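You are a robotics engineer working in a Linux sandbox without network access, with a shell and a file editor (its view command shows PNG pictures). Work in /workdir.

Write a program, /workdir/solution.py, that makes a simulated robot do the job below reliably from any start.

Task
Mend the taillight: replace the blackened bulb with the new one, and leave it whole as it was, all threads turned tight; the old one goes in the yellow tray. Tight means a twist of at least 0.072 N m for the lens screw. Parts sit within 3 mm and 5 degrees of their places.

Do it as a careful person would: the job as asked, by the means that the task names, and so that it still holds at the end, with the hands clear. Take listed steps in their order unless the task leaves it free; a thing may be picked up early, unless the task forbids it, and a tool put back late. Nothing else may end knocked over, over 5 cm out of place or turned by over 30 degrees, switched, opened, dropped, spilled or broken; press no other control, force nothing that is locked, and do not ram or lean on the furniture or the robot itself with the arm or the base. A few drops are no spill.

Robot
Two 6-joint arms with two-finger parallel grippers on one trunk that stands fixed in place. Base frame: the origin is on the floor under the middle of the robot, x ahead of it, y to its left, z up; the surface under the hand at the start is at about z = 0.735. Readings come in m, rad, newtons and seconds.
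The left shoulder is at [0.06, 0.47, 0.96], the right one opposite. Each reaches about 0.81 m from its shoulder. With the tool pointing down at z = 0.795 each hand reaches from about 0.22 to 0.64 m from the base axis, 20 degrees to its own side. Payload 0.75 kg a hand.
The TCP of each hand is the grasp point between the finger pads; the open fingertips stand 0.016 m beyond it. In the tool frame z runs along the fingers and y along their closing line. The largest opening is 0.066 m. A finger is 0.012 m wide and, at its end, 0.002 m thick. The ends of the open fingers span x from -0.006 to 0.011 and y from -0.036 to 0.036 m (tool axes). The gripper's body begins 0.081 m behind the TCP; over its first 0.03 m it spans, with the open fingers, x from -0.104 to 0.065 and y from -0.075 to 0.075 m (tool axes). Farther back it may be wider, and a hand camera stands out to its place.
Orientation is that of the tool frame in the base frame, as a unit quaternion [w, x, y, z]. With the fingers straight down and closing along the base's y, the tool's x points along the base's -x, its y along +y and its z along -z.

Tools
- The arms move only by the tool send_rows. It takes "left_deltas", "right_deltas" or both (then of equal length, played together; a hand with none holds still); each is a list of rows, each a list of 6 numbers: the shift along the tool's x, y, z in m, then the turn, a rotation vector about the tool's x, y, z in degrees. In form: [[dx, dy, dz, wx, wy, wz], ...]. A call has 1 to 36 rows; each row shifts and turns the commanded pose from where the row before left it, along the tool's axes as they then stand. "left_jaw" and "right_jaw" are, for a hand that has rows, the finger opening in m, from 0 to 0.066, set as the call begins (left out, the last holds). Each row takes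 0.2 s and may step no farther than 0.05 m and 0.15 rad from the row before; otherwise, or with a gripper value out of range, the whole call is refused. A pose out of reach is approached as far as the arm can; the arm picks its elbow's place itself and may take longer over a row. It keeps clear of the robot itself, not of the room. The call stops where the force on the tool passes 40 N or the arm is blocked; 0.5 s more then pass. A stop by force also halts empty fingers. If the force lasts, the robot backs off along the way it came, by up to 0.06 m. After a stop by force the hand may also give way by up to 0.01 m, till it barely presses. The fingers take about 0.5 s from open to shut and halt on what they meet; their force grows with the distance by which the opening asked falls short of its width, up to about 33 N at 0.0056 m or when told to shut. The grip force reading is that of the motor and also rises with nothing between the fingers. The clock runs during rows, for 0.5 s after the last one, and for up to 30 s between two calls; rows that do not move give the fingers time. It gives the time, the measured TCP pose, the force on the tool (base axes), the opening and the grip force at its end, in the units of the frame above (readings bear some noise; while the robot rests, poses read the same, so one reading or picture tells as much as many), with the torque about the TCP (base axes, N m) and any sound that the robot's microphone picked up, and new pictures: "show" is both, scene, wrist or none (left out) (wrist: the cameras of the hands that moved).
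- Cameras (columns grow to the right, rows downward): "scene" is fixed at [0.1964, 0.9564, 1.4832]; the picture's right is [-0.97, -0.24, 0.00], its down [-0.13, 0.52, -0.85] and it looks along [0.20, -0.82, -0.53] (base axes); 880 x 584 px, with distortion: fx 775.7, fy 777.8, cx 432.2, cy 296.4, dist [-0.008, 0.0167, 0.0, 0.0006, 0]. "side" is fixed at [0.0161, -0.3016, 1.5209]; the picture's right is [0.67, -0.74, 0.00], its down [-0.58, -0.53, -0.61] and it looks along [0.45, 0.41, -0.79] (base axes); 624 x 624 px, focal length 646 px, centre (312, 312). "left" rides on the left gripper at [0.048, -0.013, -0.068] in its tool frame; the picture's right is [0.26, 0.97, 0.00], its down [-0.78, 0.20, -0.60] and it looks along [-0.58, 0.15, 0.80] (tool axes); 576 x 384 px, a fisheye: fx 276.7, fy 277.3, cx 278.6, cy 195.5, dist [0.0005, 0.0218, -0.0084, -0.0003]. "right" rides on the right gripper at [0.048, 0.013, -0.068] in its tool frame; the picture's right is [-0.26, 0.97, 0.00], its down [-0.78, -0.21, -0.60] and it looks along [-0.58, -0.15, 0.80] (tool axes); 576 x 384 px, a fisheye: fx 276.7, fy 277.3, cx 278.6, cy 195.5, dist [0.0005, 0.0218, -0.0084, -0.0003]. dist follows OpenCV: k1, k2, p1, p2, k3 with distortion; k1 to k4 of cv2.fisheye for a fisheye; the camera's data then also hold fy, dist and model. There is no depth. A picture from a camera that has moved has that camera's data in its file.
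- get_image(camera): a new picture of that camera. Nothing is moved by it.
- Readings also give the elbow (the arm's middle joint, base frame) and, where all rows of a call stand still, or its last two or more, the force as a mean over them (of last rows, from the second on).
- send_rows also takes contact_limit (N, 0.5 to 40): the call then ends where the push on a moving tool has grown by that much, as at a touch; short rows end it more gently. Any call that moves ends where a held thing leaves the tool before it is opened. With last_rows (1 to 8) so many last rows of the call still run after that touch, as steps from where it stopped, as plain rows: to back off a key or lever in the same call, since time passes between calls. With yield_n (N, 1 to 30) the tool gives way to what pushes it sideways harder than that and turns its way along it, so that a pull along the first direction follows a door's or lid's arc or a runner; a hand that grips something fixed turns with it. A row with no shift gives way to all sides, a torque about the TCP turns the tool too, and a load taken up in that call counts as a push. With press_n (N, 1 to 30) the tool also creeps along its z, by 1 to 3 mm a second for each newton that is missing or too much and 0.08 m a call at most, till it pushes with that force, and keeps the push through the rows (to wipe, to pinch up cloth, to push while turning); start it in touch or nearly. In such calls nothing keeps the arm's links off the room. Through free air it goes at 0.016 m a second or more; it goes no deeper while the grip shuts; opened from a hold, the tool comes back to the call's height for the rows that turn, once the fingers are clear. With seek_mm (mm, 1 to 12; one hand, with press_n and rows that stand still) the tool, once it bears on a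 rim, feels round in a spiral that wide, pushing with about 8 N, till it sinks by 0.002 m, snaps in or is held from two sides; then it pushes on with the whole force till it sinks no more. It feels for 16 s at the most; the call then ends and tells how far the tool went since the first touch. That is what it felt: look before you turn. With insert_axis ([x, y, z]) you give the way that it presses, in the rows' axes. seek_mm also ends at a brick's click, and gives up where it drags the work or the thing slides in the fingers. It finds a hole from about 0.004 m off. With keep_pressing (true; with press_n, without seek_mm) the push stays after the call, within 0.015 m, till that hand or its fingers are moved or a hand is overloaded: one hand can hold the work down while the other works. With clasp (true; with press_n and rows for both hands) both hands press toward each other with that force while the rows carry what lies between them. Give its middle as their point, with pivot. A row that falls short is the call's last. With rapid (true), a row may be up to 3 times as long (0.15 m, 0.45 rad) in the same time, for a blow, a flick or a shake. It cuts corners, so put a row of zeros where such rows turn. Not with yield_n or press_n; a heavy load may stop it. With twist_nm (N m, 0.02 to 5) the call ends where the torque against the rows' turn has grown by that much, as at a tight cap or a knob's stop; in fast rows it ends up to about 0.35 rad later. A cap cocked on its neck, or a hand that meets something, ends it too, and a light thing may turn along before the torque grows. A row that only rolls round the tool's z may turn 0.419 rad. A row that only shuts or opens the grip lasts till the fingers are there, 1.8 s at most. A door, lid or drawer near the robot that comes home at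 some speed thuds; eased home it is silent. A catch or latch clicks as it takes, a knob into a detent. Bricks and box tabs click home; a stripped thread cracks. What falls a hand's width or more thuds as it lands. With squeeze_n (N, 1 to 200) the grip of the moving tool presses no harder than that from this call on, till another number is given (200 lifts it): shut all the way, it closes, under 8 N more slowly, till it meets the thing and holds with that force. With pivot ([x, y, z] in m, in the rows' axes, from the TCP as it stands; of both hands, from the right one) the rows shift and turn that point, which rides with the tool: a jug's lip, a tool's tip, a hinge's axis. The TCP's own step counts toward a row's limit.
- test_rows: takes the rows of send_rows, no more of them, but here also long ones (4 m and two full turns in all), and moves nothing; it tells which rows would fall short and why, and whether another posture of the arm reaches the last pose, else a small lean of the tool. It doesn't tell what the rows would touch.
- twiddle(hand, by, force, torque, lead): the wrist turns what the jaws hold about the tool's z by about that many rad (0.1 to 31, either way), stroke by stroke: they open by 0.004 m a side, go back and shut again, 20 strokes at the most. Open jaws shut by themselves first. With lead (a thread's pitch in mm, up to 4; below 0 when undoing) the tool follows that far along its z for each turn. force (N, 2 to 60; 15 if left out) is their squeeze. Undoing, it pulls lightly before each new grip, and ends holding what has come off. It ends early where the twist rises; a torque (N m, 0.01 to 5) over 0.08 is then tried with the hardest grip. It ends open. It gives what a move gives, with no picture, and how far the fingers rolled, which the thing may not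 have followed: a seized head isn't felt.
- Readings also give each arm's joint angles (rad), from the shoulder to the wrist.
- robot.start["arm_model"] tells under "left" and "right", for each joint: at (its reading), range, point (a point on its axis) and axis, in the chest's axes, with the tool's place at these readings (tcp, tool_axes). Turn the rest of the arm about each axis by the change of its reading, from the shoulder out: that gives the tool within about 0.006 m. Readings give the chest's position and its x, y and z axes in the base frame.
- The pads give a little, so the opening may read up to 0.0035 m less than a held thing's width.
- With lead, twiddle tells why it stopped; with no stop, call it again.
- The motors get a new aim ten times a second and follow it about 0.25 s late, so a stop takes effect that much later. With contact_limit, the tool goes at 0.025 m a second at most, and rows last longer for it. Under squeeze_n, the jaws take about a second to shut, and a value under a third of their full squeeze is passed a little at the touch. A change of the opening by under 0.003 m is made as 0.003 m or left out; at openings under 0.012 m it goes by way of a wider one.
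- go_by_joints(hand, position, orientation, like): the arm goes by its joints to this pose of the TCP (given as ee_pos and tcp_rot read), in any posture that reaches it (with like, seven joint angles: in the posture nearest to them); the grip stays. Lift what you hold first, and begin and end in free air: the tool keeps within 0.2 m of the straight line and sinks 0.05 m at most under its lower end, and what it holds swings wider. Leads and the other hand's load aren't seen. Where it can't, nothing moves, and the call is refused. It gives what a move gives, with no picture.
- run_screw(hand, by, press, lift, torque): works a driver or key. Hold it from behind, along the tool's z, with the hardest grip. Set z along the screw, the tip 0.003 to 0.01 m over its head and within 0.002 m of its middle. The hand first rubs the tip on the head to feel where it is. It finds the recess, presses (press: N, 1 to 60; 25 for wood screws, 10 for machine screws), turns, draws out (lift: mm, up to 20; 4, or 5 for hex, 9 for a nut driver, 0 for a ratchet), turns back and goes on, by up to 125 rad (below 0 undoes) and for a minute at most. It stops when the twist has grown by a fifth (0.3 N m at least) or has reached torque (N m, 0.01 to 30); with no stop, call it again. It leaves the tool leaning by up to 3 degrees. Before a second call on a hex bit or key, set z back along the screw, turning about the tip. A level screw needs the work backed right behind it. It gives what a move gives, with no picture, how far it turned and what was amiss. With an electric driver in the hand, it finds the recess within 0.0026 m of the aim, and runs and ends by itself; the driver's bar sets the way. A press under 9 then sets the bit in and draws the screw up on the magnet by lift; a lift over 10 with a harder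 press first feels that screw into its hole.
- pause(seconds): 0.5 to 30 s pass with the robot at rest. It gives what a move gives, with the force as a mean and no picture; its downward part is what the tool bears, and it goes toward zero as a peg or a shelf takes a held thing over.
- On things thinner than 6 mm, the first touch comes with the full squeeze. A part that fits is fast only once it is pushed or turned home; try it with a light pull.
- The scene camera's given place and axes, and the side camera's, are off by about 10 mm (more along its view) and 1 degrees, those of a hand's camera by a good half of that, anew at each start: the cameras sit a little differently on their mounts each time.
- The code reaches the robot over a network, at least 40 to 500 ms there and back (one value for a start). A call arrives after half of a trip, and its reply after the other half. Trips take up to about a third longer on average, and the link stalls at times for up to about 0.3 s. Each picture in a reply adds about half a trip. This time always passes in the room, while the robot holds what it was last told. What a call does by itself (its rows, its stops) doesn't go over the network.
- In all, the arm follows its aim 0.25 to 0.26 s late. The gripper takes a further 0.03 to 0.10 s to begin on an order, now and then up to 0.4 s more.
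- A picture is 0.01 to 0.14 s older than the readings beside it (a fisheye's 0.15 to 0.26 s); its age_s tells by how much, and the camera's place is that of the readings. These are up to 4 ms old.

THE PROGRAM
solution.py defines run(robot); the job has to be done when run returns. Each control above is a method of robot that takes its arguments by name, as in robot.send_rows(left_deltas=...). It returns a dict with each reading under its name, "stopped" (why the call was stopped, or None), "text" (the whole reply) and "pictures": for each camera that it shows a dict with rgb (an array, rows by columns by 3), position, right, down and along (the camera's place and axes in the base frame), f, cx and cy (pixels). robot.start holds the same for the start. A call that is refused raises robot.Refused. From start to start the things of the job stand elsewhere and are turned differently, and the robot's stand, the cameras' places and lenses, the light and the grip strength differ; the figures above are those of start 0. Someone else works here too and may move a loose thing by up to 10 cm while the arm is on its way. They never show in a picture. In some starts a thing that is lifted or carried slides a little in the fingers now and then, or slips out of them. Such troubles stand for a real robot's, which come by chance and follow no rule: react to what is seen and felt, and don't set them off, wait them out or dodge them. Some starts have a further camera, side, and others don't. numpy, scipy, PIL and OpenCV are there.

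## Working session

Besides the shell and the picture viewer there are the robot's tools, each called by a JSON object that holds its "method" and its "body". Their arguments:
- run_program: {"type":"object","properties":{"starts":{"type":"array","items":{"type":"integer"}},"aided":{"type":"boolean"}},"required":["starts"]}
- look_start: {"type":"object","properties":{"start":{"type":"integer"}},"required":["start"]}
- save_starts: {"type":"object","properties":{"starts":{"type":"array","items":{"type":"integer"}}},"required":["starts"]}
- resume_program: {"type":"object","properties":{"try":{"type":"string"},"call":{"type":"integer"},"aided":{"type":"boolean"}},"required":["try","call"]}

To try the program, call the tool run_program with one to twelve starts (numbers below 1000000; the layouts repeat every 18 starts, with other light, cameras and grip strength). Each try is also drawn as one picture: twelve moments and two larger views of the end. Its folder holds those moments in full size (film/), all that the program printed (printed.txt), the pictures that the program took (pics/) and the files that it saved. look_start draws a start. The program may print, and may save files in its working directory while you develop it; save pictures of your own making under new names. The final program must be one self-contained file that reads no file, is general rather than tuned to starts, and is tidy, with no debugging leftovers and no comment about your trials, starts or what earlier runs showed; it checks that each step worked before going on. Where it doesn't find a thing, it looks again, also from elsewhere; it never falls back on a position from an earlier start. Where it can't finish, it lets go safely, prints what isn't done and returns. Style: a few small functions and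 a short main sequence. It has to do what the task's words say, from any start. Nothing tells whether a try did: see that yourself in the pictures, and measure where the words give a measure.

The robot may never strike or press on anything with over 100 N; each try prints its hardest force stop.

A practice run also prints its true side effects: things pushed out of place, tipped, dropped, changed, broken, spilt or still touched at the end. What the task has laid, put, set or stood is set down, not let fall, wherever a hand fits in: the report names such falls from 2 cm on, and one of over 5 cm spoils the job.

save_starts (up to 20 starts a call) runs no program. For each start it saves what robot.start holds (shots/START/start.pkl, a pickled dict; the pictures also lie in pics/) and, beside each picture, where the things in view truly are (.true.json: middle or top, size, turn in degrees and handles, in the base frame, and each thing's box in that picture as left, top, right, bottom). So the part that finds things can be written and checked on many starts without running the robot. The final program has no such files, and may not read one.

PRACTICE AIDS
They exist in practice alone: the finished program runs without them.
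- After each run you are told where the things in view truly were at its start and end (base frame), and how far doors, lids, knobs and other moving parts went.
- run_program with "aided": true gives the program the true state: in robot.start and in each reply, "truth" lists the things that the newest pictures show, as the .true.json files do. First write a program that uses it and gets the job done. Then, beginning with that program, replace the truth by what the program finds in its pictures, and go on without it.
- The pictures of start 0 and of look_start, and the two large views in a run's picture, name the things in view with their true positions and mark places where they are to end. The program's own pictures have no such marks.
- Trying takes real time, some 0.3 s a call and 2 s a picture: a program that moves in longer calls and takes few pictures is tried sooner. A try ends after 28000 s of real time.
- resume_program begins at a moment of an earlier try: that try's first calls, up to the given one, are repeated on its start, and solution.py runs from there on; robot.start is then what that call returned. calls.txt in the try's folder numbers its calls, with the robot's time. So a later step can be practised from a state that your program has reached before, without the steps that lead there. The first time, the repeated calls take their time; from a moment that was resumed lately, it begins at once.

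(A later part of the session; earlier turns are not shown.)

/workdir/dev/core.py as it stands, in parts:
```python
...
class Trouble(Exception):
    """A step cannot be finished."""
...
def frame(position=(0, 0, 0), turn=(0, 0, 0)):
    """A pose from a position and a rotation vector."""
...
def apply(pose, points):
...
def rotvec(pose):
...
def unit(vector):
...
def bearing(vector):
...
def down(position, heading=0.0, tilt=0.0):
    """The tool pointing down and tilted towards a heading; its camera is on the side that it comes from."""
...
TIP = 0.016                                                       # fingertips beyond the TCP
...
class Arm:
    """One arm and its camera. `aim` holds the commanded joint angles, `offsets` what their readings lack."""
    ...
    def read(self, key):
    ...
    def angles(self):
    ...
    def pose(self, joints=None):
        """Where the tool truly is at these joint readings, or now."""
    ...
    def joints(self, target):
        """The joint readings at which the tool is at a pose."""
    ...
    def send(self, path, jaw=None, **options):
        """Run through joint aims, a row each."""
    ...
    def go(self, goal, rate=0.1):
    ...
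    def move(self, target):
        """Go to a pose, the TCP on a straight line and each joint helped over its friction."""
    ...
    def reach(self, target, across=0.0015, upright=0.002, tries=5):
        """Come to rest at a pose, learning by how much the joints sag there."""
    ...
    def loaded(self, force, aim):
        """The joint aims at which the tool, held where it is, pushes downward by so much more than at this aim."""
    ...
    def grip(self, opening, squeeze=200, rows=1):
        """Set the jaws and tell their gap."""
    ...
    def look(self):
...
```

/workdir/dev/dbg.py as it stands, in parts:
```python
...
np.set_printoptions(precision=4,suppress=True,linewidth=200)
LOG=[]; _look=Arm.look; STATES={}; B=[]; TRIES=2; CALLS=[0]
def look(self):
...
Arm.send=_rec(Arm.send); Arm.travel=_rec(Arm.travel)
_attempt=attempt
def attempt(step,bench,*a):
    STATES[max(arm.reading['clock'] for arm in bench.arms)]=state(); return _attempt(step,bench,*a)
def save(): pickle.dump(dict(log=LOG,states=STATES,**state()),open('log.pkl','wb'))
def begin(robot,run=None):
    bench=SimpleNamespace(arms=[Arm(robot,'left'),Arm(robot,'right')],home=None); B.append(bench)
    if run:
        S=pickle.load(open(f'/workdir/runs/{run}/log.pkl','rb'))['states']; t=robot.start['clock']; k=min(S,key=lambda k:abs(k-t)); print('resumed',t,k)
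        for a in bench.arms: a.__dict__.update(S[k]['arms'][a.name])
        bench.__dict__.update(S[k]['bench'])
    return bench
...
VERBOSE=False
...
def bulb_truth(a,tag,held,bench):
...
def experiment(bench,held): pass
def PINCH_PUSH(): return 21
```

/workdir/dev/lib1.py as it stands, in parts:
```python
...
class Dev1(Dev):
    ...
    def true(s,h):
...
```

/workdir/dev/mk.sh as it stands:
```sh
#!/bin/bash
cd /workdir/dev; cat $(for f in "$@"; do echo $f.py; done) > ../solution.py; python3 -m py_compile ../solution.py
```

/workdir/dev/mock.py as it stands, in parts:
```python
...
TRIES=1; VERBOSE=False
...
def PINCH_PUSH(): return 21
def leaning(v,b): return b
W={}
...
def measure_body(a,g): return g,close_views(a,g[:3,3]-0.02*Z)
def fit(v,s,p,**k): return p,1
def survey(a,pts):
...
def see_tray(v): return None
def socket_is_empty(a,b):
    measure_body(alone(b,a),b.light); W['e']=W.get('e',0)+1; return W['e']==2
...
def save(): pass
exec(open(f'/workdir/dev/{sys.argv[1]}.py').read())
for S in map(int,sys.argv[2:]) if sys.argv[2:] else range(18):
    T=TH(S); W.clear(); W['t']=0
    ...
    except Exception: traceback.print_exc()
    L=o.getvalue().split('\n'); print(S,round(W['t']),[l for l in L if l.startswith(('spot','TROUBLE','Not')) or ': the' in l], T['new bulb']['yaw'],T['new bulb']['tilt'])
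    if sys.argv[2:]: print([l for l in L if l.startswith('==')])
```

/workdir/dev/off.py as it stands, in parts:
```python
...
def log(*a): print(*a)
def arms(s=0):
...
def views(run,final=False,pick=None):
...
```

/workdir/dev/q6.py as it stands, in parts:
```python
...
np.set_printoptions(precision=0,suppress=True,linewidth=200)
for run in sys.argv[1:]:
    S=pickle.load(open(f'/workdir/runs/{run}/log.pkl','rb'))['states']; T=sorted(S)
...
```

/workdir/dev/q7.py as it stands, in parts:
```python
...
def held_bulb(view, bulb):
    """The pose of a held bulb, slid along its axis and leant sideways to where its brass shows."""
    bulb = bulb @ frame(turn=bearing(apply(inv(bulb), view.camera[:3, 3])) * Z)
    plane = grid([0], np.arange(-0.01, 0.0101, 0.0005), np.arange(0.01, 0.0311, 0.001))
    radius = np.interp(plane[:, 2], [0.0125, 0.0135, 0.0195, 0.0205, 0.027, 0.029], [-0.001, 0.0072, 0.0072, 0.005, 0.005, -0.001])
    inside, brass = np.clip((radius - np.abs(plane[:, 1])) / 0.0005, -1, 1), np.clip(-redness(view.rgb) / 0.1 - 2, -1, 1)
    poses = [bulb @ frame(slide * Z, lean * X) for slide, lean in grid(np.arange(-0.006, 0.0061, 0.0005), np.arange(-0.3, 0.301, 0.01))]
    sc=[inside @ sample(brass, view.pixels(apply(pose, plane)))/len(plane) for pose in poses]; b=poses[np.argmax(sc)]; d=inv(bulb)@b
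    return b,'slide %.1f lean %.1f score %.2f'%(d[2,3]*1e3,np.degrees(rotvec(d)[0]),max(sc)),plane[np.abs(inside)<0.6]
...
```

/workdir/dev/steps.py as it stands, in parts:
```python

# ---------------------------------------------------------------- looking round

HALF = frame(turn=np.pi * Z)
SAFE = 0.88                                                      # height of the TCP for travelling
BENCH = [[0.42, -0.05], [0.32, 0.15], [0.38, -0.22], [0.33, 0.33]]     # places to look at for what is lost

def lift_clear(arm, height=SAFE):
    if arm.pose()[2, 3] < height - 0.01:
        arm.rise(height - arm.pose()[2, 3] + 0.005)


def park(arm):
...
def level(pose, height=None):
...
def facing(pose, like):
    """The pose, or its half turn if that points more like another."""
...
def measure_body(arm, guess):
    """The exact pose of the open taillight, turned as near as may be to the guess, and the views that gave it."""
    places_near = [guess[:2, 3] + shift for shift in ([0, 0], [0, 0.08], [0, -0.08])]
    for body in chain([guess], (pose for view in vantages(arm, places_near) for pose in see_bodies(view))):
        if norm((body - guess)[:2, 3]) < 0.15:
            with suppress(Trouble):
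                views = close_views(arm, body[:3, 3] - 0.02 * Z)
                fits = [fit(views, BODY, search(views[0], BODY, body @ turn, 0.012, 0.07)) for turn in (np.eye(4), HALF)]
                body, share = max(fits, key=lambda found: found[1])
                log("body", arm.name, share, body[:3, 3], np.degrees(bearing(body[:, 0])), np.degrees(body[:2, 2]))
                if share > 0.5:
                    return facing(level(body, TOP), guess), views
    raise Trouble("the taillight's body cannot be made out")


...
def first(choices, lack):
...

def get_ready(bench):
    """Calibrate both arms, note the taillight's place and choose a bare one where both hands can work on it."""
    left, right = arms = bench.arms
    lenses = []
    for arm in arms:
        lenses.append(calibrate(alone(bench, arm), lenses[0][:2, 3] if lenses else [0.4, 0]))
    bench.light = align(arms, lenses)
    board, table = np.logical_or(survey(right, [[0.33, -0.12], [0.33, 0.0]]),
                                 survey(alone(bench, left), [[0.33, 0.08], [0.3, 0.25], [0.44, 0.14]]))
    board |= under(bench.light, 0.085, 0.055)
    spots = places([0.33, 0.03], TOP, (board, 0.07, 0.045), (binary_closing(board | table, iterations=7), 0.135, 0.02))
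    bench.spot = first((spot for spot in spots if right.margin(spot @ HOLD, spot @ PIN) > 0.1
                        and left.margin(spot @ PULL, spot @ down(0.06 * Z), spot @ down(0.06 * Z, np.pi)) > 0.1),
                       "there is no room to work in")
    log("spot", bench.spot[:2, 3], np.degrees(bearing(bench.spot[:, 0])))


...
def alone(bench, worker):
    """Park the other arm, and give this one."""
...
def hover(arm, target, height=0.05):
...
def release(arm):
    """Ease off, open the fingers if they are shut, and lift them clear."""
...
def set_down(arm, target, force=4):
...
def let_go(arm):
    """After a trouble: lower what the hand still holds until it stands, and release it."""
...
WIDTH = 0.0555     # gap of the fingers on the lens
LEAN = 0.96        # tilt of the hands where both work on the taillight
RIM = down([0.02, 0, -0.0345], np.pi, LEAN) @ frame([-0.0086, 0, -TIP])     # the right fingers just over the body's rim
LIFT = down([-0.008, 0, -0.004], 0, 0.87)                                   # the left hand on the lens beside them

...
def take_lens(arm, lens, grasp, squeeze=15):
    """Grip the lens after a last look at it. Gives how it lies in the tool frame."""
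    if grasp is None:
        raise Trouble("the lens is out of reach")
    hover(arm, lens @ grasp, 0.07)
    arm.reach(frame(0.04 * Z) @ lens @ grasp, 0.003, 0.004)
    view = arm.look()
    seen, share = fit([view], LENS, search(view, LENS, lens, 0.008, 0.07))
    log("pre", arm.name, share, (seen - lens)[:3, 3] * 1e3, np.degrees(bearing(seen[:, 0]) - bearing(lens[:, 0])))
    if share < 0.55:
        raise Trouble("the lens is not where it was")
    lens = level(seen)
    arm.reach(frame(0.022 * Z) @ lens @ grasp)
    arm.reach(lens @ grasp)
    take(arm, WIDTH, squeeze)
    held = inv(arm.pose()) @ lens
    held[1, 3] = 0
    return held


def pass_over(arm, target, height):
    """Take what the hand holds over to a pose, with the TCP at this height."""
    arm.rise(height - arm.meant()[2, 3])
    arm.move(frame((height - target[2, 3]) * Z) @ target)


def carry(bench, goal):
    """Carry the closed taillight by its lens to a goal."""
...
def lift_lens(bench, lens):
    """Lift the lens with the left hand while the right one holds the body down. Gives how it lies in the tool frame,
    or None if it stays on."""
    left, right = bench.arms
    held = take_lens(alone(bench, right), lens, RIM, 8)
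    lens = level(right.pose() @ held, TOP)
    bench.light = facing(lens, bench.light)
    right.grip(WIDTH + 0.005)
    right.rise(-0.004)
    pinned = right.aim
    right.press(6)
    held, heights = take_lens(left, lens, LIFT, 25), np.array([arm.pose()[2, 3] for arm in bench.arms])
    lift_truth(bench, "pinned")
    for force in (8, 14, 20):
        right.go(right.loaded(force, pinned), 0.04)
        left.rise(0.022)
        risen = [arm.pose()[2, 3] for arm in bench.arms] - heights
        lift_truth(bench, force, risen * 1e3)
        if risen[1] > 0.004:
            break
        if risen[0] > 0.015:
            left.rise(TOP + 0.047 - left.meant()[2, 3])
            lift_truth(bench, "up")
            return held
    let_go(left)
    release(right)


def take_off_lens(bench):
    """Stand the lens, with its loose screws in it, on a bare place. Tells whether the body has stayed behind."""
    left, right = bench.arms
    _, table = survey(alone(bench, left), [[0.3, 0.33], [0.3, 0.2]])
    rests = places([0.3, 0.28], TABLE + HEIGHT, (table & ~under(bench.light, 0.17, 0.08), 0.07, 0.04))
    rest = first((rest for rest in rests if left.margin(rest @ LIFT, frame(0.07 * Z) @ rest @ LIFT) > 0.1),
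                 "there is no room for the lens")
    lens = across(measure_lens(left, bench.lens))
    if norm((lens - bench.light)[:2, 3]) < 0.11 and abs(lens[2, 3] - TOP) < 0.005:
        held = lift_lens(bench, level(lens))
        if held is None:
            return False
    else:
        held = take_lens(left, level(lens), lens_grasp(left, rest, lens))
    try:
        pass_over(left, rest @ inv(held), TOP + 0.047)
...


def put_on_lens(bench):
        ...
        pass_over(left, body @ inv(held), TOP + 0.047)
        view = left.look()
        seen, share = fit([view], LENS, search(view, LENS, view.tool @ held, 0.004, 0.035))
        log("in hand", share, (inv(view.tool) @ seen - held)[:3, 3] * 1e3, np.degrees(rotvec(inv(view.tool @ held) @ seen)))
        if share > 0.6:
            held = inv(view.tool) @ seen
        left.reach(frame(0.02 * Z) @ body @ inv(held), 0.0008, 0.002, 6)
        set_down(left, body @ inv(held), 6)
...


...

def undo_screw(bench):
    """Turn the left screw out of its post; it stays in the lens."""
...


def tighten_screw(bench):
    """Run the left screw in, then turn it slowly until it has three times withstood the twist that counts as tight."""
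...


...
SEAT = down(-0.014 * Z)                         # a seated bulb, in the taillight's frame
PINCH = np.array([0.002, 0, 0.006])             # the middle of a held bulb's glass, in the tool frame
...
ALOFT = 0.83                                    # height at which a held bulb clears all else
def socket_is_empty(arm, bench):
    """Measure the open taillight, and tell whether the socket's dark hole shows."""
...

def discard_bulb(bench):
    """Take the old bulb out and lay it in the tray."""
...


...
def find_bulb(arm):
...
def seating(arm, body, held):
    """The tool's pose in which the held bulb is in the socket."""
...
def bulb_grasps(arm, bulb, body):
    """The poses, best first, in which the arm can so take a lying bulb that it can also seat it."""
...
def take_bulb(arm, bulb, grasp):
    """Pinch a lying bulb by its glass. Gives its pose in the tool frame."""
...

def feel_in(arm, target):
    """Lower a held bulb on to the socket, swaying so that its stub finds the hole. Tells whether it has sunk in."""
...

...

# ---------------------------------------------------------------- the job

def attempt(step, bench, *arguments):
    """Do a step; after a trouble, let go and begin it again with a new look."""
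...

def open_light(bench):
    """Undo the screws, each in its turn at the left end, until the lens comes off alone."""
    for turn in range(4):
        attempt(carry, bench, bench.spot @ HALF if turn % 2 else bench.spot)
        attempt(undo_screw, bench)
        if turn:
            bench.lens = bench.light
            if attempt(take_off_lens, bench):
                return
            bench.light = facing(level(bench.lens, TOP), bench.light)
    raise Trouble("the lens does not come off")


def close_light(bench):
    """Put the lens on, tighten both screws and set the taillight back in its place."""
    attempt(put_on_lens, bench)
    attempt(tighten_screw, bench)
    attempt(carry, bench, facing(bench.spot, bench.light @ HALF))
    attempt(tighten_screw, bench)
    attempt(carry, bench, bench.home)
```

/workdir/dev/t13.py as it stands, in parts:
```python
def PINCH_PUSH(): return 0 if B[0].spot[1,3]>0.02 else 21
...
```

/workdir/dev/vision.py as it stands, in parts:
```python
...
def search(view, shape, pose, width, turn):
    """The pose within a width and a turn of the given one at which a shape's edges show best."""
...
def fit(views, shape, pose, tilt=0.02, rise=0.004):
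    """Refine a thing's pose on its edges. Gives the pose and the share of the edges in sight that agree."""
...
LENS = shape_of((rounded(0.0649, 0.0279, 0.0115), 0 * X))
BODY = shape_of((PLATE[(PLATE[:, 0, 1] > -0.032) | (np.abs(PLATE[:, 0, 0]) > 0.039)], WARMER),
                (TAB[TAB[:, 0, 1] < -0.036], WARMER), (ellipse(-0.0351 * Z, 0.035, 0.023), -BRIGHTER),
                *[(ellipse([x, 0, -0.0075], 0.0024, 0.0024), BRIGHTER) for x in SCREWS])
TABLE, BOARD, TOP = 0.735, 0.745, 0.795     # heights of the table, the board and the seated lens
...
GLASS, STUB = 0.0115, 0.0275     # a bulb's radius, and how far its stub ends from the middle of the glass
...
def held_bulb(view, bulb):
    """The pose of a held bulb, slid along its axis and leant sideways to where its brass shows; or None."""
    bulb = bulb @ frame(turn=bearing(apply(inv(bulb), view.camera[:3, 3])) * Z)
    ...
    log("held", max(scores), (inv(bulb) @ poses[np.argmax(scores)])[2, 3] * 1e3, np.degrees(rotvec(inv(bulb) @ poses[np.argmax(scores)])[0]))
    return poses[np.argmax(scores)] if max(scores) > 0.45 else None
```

```bash
cd /workdir/dev
python3 - <<'E'
def sub(f,a,b,n=1):
    s=open(f).read(); assert s.count(a)>=1,(f,a); assert n==0 or s.count(a)==n,(f,a,s.count(a)); open(f,'w').write(s.replace(a,b))
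f='steps.py'
sub(f,'if share < 0.55:','if share < 0.45:')
sub(f,'''LEAN = 0.96        # tilt of the hands where both work on the taillight
''','''LEAN = 0.96        # tilt of the hands where both work on the taillight
OVER = TOP + 0.06  # height of the TCP at which a held lens clears the body
''')
sub(f,'TOP + 0.047','OVER',0)
sub(f,'''        view = left.look()
        seen, share = fit([view], LENS, search(view, LENS, view.tool @ held, 0.004, 0.035))
        log("in hand", share, (inv(view.tool) @ seen - held)[:3, 3] * 1e3, np.degrees(rotvec(inv(view.tool @ held) @ seen)))
        if share > 0.6:
            held = inv(view.tool) @ seen
''','''        held = held_lens(left, held)
''')
sub(f,'''def pass_over(arm''','''def held_lens(arm, held):
    """How the lens lies in the tool frame now; it may have slid in the fingers."""
    view = arm.look()
    for sunk in (0, 0.005, 0.01, 0.015):
        guess = search(view, LENS, frame(-sunk * Z) @ view.tool @ held, 0.004, 0.035)
        lens, share = fit([view], LENS, guess, 0.02 + 10 * sunk)
        log("in hand", sunk, share, (inv(view.tool) @ lens - held)[:3, 3] * 1e3, np.degrees(rotvec(inv(view.tool @ held) @ lens)))
        if share > 0.7:
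            return inv(view.tool) @ lens
    raise Trouble("the lens has slipped in the fingers")


def pass_over(arm''')
s=open(f).read(); a=s.index('def feel_in'); b=s.index('# ---------------------------------------------------------------- the job')
s=s[:a]+'''def aim_bulb(arm, bench, held):
    """Hover with a held bulb over the socket and look at both again. Gives the bulb's pose in the tool frame."""
    for height in (0.032, 0.012):
        arm.reach(frame(height * Z) @ seating(arm, bench.light, held), 0.003, 0.003)
        view = arm.look()
        bulb = held_bulb(view, view.tool @ held) if height > 0.03 else bulb
        if bulb is None:
            raise Trouble("the new bulb has slipped in the fingers")
        held = inv(view.tool) @ bulb if height > 0.03 else held
    body, share = fit([view], BODY, search(view, BODY, bench.light, 0.006, 0.035), 0.004, 0.002)
    log("refit", share, (body - bench.light)[:2, 3] * 1e3)
    if share > 0.3:
        bench.light = level(body, TOP)
    return held


def feel_in(arm, target):
    """Lower a held bulb on to the socket, swaying so that its stub finds the hole. Tells whether it has sunk in."""
    arm.reach(frame(0.011 * Z) @ target, 0.0007, 0.002, 6)
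    goal, sway = arm.loaded(2, arm.joints(target) + arm.sag), np.outer(np.sin(np.arange(30) * np.pi / 3), np.eye(6)[0])
    arm.send([*(np.linspace(arm.aim, goal, 30) + 0.008 * sway), goal, goal])
    log("feel", (arm.pose() - target)[:3, 3] * 1e3, arm.read("ft_force"))
    return arm.pose()[2, 3] < target[2, 3] + 0.005


def push_home(arm, most):
    """Press down ever harder, until the bulb is heard to snap in or the force has passed so many newtons."""
    rest = arm.angles() + arm.sag
    for force in range(8, 40, 3):
        if "snap" in arm.heard or arm.read("ft_force")[2] > most:
            break
        arm.go(arm.loaded(force, rest), 0.04)
        log("push", force, arm.read("ft_force"), arm.pose()[:3, 3] * 1e3)
    release(arm)


def fit_bulb(bench):
    """Fetch the new bulb and push it into the socket."""
    left, right = bench.arms
    if socket_is_empty(right, bench):
        bulb = find_bulb(right)
        grasp = first(bulb_grasps(right, bulb, bench.light), "the new bulb is out of reach")
        held = take_bulb(right, bulb, grasp)
        pass_over(right, seating(right, bench.light, held), ALOFT)
        for shift in (0, -0.002, 0.002, -0.004, 0.004):
            held = aim_bulb(right, bench, held)
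            bulb_truth(right, "aimed", held, bench)
            inward = 0.001 * unit((right.shoulder - bench.light[:3, 3]) * [1, 1, 0])
            if feel_in(right, frame(inward + shift * bench.light[:3, 0]) @ seating(right, bench.light, held)):
                break
        else:
            pass_over(right, grasp, ALOFT)
            set_down(right, grasp, 2)
            raise Trouble("the new bulb does not go in")
        push_home(right, PINCH_PUSH())
        bulb_truth(right, "let go", held, bench)
        if socket_is_empty(right, bench):
            raise Trouble("the new bulb is not in the socket")


def press_bulb(bench):
    """Unless the new bulb has been heard to snap in, press on its top with the shut fingers."""
    if not any("snap" in arm.heard for arm in bench.arms):
        left = alone(bench, bench.arms[0])
        top = apply(measure_body(left, bench.light)[0] @ SEAT, -GLASS * Z)
        target = down(top, bearing(top - left.shoulder)) @ frame([-0.0037, 0, -TIP])
        left.grip(0)
        hover(left, target, 0.04)
        left.reach(frame(0.006 * Z) @ target, 0.001)
        left.move(target)
        log("top", (left.pose() - target)[:3, 3] * 1e3)
        push_home(left, 33)
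        if "snap" not in left.heard:
            raise Trouble("the new bulb does not snap in")


'''+s[b:]
open(f,'w').write(s)
E
python3 - <<'E'
f='/workdir/dev/steps.py'
s=open(f).read(); a=s.index('def aim_bulb'); b=s.index('def feel_in')
s=s[:a]+'''def aim_bulb(arm, bench, held):
    """Hover with a held bulb over the socket and look at both again. Gives the bulb's pose in the tool frame."""
    arm.reach(frame(0.032 * Z) @ seating(arm, bench.light, held), 0.003, 0.003)
    view = arm.look()
    held = inv(view.tool) @ held_bulb(view, view.tool @ held)
    arm.reach(frame(0.012 * Z) @ seating(arm, bench.light, held), 0.002, 0.003)
    view = arm.look()
    body, share = fit([view], BODY, search(view, BODY, bench.light, 0.006, 0.035), 0.004, 0.002)
    log("refit", share, (body - bench.light)[:2, 3] * 1e3)
    if share > 0.3:
        bench.light = level(body, TOP)
    return held


'''+s[b:]
open(f,'w').write(s)
f='/workdir/dev/vision.py'
s=open(f).read()
s=s.replace('to where its brass shows; or None."""','to where its brass shows."""').replace('''    return poses[np.argmax(scores)] if max(scores) > 0.45 else None
''','''    if max(scores) < 0.45:
        raise Trouble("the bulb has slipped in the fingers")
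    return poses[np.argmax(scores)]
''')
open(f,'w').write(s)
E
cd /workdir/dev; cat > q8.py <<'E'
from off import *
for run in ['051_start%d'%s for s in(108,100,103,109)]+['052_start%d'%s for s in(105,103,115,110)]:
    V,z=views(run,pick=lambda i,l:l['tag'][0]=='fit_bulb')
    for v in V[:1 if run<'052' else 2]:
        print(run,end=' '); held_bulb(v,down(apply(v.tool,PINCH)))
E
time python3 q8.py
```

```text
051_start108 held 0.8189338352312077 0.0 -0.5729577951308047
051_start100 held 0.7146410931485534 0.0 -1.1459155902616285
051_start103 held 0.8831142307317918 0.0 9.167324722093198
051_start109 held 0.8381094738785987 -1.4999999999999458 -1.7188733853924525
052_start105 held 0.704809347194719 0.500000000000056 0.5729577951308429
052_start105 held 0.6915022114014667 0.500000000000056 -0.5729577951308046
052_start103 held 0.8740641688490818 0.500000000000056 -4.010704565915747
052_start103 held 0.8661059590980732 0.500000000000056 1.90833280887811e-14
052_start115 held 0.8689064789441051 5.000000000000004 8.021409131831552
052_start115 held 0.8722412655071016 5.000000000000004 -1.1459155902616285
052_start110 held 0.7448202448339853 -1.0000000000000009 8.021409131831552
052_start110 held 0.8283276960053031 -1.0000000000000009 1.9083328088781097e-14
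real	0m6.544s
user	0m5.902s
sys	0m0.442s
```

```bash
cd /workdir/dev; cat > q9.py <<'E'
from off import *
for run in ['051_start%d'%s for s in(108,100,109)]:
    V,z=views(run,pick=lambda i,l:l['tag'][0]=='put_on_lens')
    for v in V[:1]:
        A=types.SimpleNamespace(look=lambda:v)
        # nominal
        best=None
        tool=v.tool; g=frame(apply(tool,[0,0,0])+0.004*Z,(-np.pi/2)*Z)
        g=search(v,LENS,g,0.012,0.1); true,sh=fit([v],LENS,g); print(run,'true',sh,true[:3,3])
        for up,tilt in((0,0),(0.003,0),(0.007,0),(0.014,0),(0,0.1),(0.007,0.1),(0.014,-0.15)):
            import io,contextlib
            o=io.StringIO()
            try:
                with contextlib.redirect_stdout(o): h=held_lens(A,inv(tool)@frame(up*Z)@true@frame(turn=tilt*Y))
                d=inv(true)@tool@h; print('  ',up,tilt,(d[:3,3]*1e3).round(1),np.degrees(rotvec(d)).round(1),[l.split()[3][:4] for l in o.getvalue().strip().split('\n')])
            except Trouble as e: print('  ',up,tilt,e,[l.split()[3][:4] for l in o.getvalue().strip().split('\n')])
E
time python3 q9.py
```

```text
051_start108 true 0.9833333333333333 [0.3537 0.0211 0.843 ]
   0 0 [-0.  0.  0.] [-0.1 -0.   0. ] ['0.98']
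   0.003 0 [0. 0. 0.] [-0.1  0.   0. ] ['1.0']
   0.007 0 [-0.  0.  0.] [-0.1  0.   0. ] ['0.64', '0.98']
   0.014 0 [-0.  0.  0.] [-0.1  0.   0. ] ['0.46', '0.55', '0.98']
   0 0.1 [ 2.1 -1.1  1.8] [0.4 2.6 1.4] ['0.77']
   0.007 0.1 [4.2 0.6 2.1] [ 0.3  3.8 -0.9] ['0.67', '0.73']
   0.014 -0.15 the lens has slipped in the fingers ['0.61', '0.55', '0.59', '0.39']
051_start100 true 0.9655172413793104 [0.2933 0.0468 0.8445]
   0 0 [0. 0. 0.] [-0.1  0.   0. ] ['0.96']
   0.003 0 [0. 0. 0.] [-0.1  0.   0. ] ['0.96']
   0.007 0 [0. 0. 0.] [-0.1  0.   0. ] ['0.64', '0.96']
   0.014 0 [0. 0. 0.] [-0.1  0.   0. ] ['0.7', '0.63', '0.96']
   0 0.1 [ 2.8 -1.9  2.6] [0.8 3.6 2. ] ['0.84']
   0.007 0.1 [3.6 1.5 4.9] [-0.3  5.9 -1.5] ['0.75']
   0.014 -0.15 the lens has slipped in the fingers ['0.6', '0.69', '0.54', '0.60']
051_start109 true 0.3442622950819672 [0.3537 0.0566 0.8453]
   0 0 [ 1. -4. -1.] [ 2.1 -0.3  4.7] ['0.65', '0.94']
   0.003 0 [ 1. -4. -1.] [ 2.1 -0.4  4.6] ['0.66', '0.85']
   0.007 0 [ 1. -4. -1.] [ 2.1 -0.3  4.7] ['0.5', '0.69', '0.92']
   0.014 0 the lens has slipped in the fingers ['0.47', '0.50', '0.67', '0.67']
   0 0.1 [ 3.9 -2.7  4.6] [1.4 6.  3.4] ['0.71']
   0.007 0.1 [ 5.  -2.4  5.6] [1.4 7.5 3.1] ['0.77']
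   0.014 -0.15 the lens has slipped in the fingers ['0.42', '0.38', '0.35', '0.50']
real	0m3.505s
user	0m3.479s
sys	0m0.194s
```

```bash
cd /workdir/dev; python3 - <<'E'
f='/workdir/dev/steps.py'
s=open(f).read(); a=s.index('def held_lens'); b=s.index('def pass_over')
s=s[:a]+'''def held_lens(arm, held):
    """How the lens lies in the tool frame now; it may have slid in the fingers."""
    view = arm.look()
    guesses = [view.tool @ held @ frame(-sunk * Z, tip * Y) for sunk, tip in product((0, 0.005, 0.01, 0.015), (0, -0.1, 0.1))]
    lens, share = max((fit([view], LENS, search(view, LENS, guess, 0.004, 0.035), 0.05) for guess in guesses),
                      key=lambda found: round(found[1], 1))
    log("in hand", share, (inv(view.tool) @ lens - held)[:3, 3] * 1e3, np.degrees(rotvec(inv(view.tool @ held) @ lens)))
    if share < 0.65:
        raise Trouble("the lens has slipped in the fingers")
    return inv(view.tool) @ lens


'''+s[b:]
open(f,'w').write(s)
E
sed -i 's/l.split()\[3\]\[:4\]/l.split()[2][:4]/g' q9.py; time python3 q9.py
```

```text
051_start108 true 0.9833333333333333 [0.3537 0.0211 0.843 ]
   0 0 [-0.  0.  0.] [-0.1  0.   0. ] ['0.98']
   0.003 0 [0. 0. 0.] [-0.2  0.   0. ] ['1.0']
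   0.007 0 [-0.  0.  0.] [-0.1  0.   0. ] ['0.98']
   0.014 0 [0. 0. 0.] [-0.2  0.   0. ] ['1.0']
   0 0.1 [-0.  0.  0.] [-0.1  0.   0. ] ['0.98']
   0.007 0.1 [-0.  0.  0.] [-0.1  0.   0. ] ['0.98']
   0.014 -0.15 [-0.5  0.2 -0.5] [ 0.1 -0.7 -0.5] ['0.88']
051_start100 true 0.9655172413793104 [0.2933 0.0468 0.8445]
   0 0 [0. 0. 0.] [-0.1  0.   0. ] ['0.96']
   0.003 0 [0. 0. 0.] [-0.1  0.   0. ] ['0.96']
   0.007 0 [0. 0. 0.] [-0.1  0.   0. ] ['0.96']
   0.014 0 [0. 0. 0.] [-0.1  0.   0. ] ['0.96']
   0 0.1 [0. 0. 0.] [-0.1  0.   0. ] ['0.96']
   0.007 0.1 [0. 0. 0.] [-0.1  0.   0. ] ['0.96']
   0.014 -0.15 [-2.9  4.1 14.2] [ 0.2 -1.8  0.7] ['0.78']
051_start109 true 0.3442622950819672 [0.3537 0.0566 0.8453]
   0 0 [ 1. -4. -1.] [ 2.1 -0.3  4.7] ['0.94']
   0.003 0 [ 1. -4. -1.] [ 2.1 -0.4  4.6] ['0.85']
   0.007 0 [ 1.  -4.  -0.9] [ 2.1 -0.3  4.7] ['0.94']
   0.014 0 [ 1. -4. -1.] [ 2.1 -0.3  4.7] ['0.94']
   0 0.1 [ 1. -4. -1.] [ 2.1 -0.3  4.6] ['0.85']
   0.007 0.1 [ 1. -4. -1.] [ 2.1 -0.4  4.7] ['0.85']
   0.014 -0.15 [ 1. -4. -1.] [ 2.1 -0.4  4.6] ['0.85']
real	0m14.397s
user	0m14.123s
sys	0m0.355s
```

```bash
cd /workdir/dev; python3 - <<'E'
import re
f='steps.py'
s=open(f).read()
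s=s.replace('key=lambda found: round(found[1], 1))','key=lambda found: found[1])')
a=s.index('def attempt('); s=s[:a]+'''def open_light(bench):
    """Undo the screws, each in its turn at the left end, until the lens comes off alone."""
    for turn in range(4):
        carry(bench, bench.spot @ HALF if turn % 2 else bench.spot)
        undo_screw(bench)
        if turn:
            bench.lens = bench.light
            if take_off_lens(bench):
                return
            bench.light = facing(level(bench.lens, TOP), bench.light)
    raise Trouble("the lens does not come off")


def tighten_screws(bench):
    """Tighten both screws, each in its turn at the left end."""
    tighten_screw(bench)
    carry(bench, facing(bench.spot, bench.light @ HALF))
    tighten_screw(bench)


def put_back(bench):
    carry(bench, bench.home)


JOB = [("find the taillight", get_ready),
       ("take the lens off", open_light),
       ("put the old bulb in the tray", discard_bulb),
       ("put the new bulb in", fit_bulb),
       ("press it home", press_bulb),
       ("put the lens on", put_on_lens),
       ("tighten the screws", tighten_screws),
       ("set the taillight back in its place", put_back)]


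def run(robot):
    bench = SimpleNamespace(arms=[Arm(robot, "left"), Arm(robot, "right")], home=None)
    for number, (_, step) in enumerate(JOB):
        try:
            step(bench)
        except Trouble as trouble:
            print(f"Stopped: {trouble}. Not done:", "; ".join(name for name, _ in JOB[number:]))
            break
    for arm in bench.arms:
        with suppress(Trouble):
            park(arm)
'''
s=s.replace('''# ---------------------------------------------------------------- looking round
''','''# ---------------------------------------------------------------- looking round
''')
s=s.replace('''def lift_clear(''','''def retried(step):
    """Make a step let go after a trouble and begin again with a new look."""
    def attempts(bench, *arguments):
        for _ in range(TRIES):
            try:
                log("==", step.__name__, max(arm.reading["clock"] for arm in bench.arms))
                return step(bench, *arguments)
            except Trouble as trouble:
                print(f"{step.__name__}: {trouble}")
                for arm in bench.arms:
                    let_go(arm)
        raise Trouble(f"{step.__name__} failed {TRIES} times")
    return attempts


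def lift_clear(''',1)
s=s.replace('''SAFE = 0.88 ''','''TRIES = 3
SAFE = 0.88 ''',1)
for n in('get_ready','carry','take_off_lens','put_on_lens','undo_screw','tighten_screw','discard_bulb','fit_bulb','press_bulb'):
    s=s.replace(f'def {n}(',f'@retried\ndef {n}(')
open(f,'w').write(s)
s=open('dbg.py').read()
a=s.index('_attempt=attempt'); b=s.index('def save()')
s=s[:a]+s[b:]
s=s.replace(' TRIES=2;','')
s+='''
_SN=SimpleNamespace
def SimpleNamespace(**k): b=_SN(**k); B.append(b); return b
_run=run
def run(robot):
    try: _run(robot)
    finally: save()
'''
s=s.replace("bench=SimpleNamespace(arms=[Arm(robot,'left'),Arm(robot,'right')],home=None); B.append(bench)","bench=SimpleNamespace(arms=[Arm(robot,'left'),Arm(robot,'right')],home=None)")
s=s.replace('def PINCH_PUSH(): return 21','def PINCH_PUSH(): return 27')
open('dbg.py','w').write(s)
s=open('mock.py').read()
s=s.replace("def leaning(v,b): return b","def held_bulb(v,b): return b").replace("exec(open(f'/workdir/dev/{sys.argv[1]}.py').read())\n","").replace("sys.argv[2:]","sys.argv[1:]").replace("def fit(v,s,p,**k)","def fit(v,s,p,*a,**k)").replace("'TROUBLE','Not'","'Stopped'")
s=s.replace("def socket_is_empty(a,b):","def push_home(a,m):\n    a.heard.append('snap'); release(a)\ndef socket_is_empty(a,b):")
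open('mock.py','w').write(s)
E
cat > fin.sh <<'E'
#!/bin/bash
# clean build -> /workdir/solution.py
cd /workdir/dev; cat core.py vision.py steps.py | grep -vE '^\s*(log|log_stroke|lift_truth|bulb_truth|experiment)\(|if VERBOSE' | sed 's/PINCH_PUSH()/27/' > ../solution.py; python3 -m py_compile ../solution.py; python3 -m pyflakes ../solution.py 2>/dev/null; wc -l ../solution.py
E
chmod +x fin.sh; time python3 mock.py
```

```text
0 1413 [] 124.0 78
1 1405 [] 75.0 78
2 1418 [] 89.0 78
3 1432 [] -138.0 78
4 1436 [] -135.0 78
5 1426 [] -157.0 105
6 1454 [] -106.0 78
7 1422 [] -108.0 78
8 1419 [] 162.0 78
9 1453 [] -88.0 78
10 1429 [] -45.0 78
11 1427 [] -92.0 78
12 1424 [] 125.0 78
13 1394 [] 5.0 78
14 1398 [] 13.0 78
15 167 ['get_ready: there is no room to work in', 'Stopped: get_ready failed 1 times. Not done: find the taillight; take the lens off; put the old bulb in the tray; put the new bulb in; press it home; put the lens on; tighten the screws; set the taillight back in its place'] 112.0 78
16 1432 [] 31.0 78
17 1415 [] 58.0 78
real	0m28.201s
user	0m25.328s
sys	0m2.882s
```

```bash
cd /workdir/dev; cat > t14.py <<'E'
def PINCH_PUSH(): return 0 if B[0].spot[1,3]>0.02 else 27
E
./mk.sh core vision steps dbg t14
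```

```text
(no output)
```

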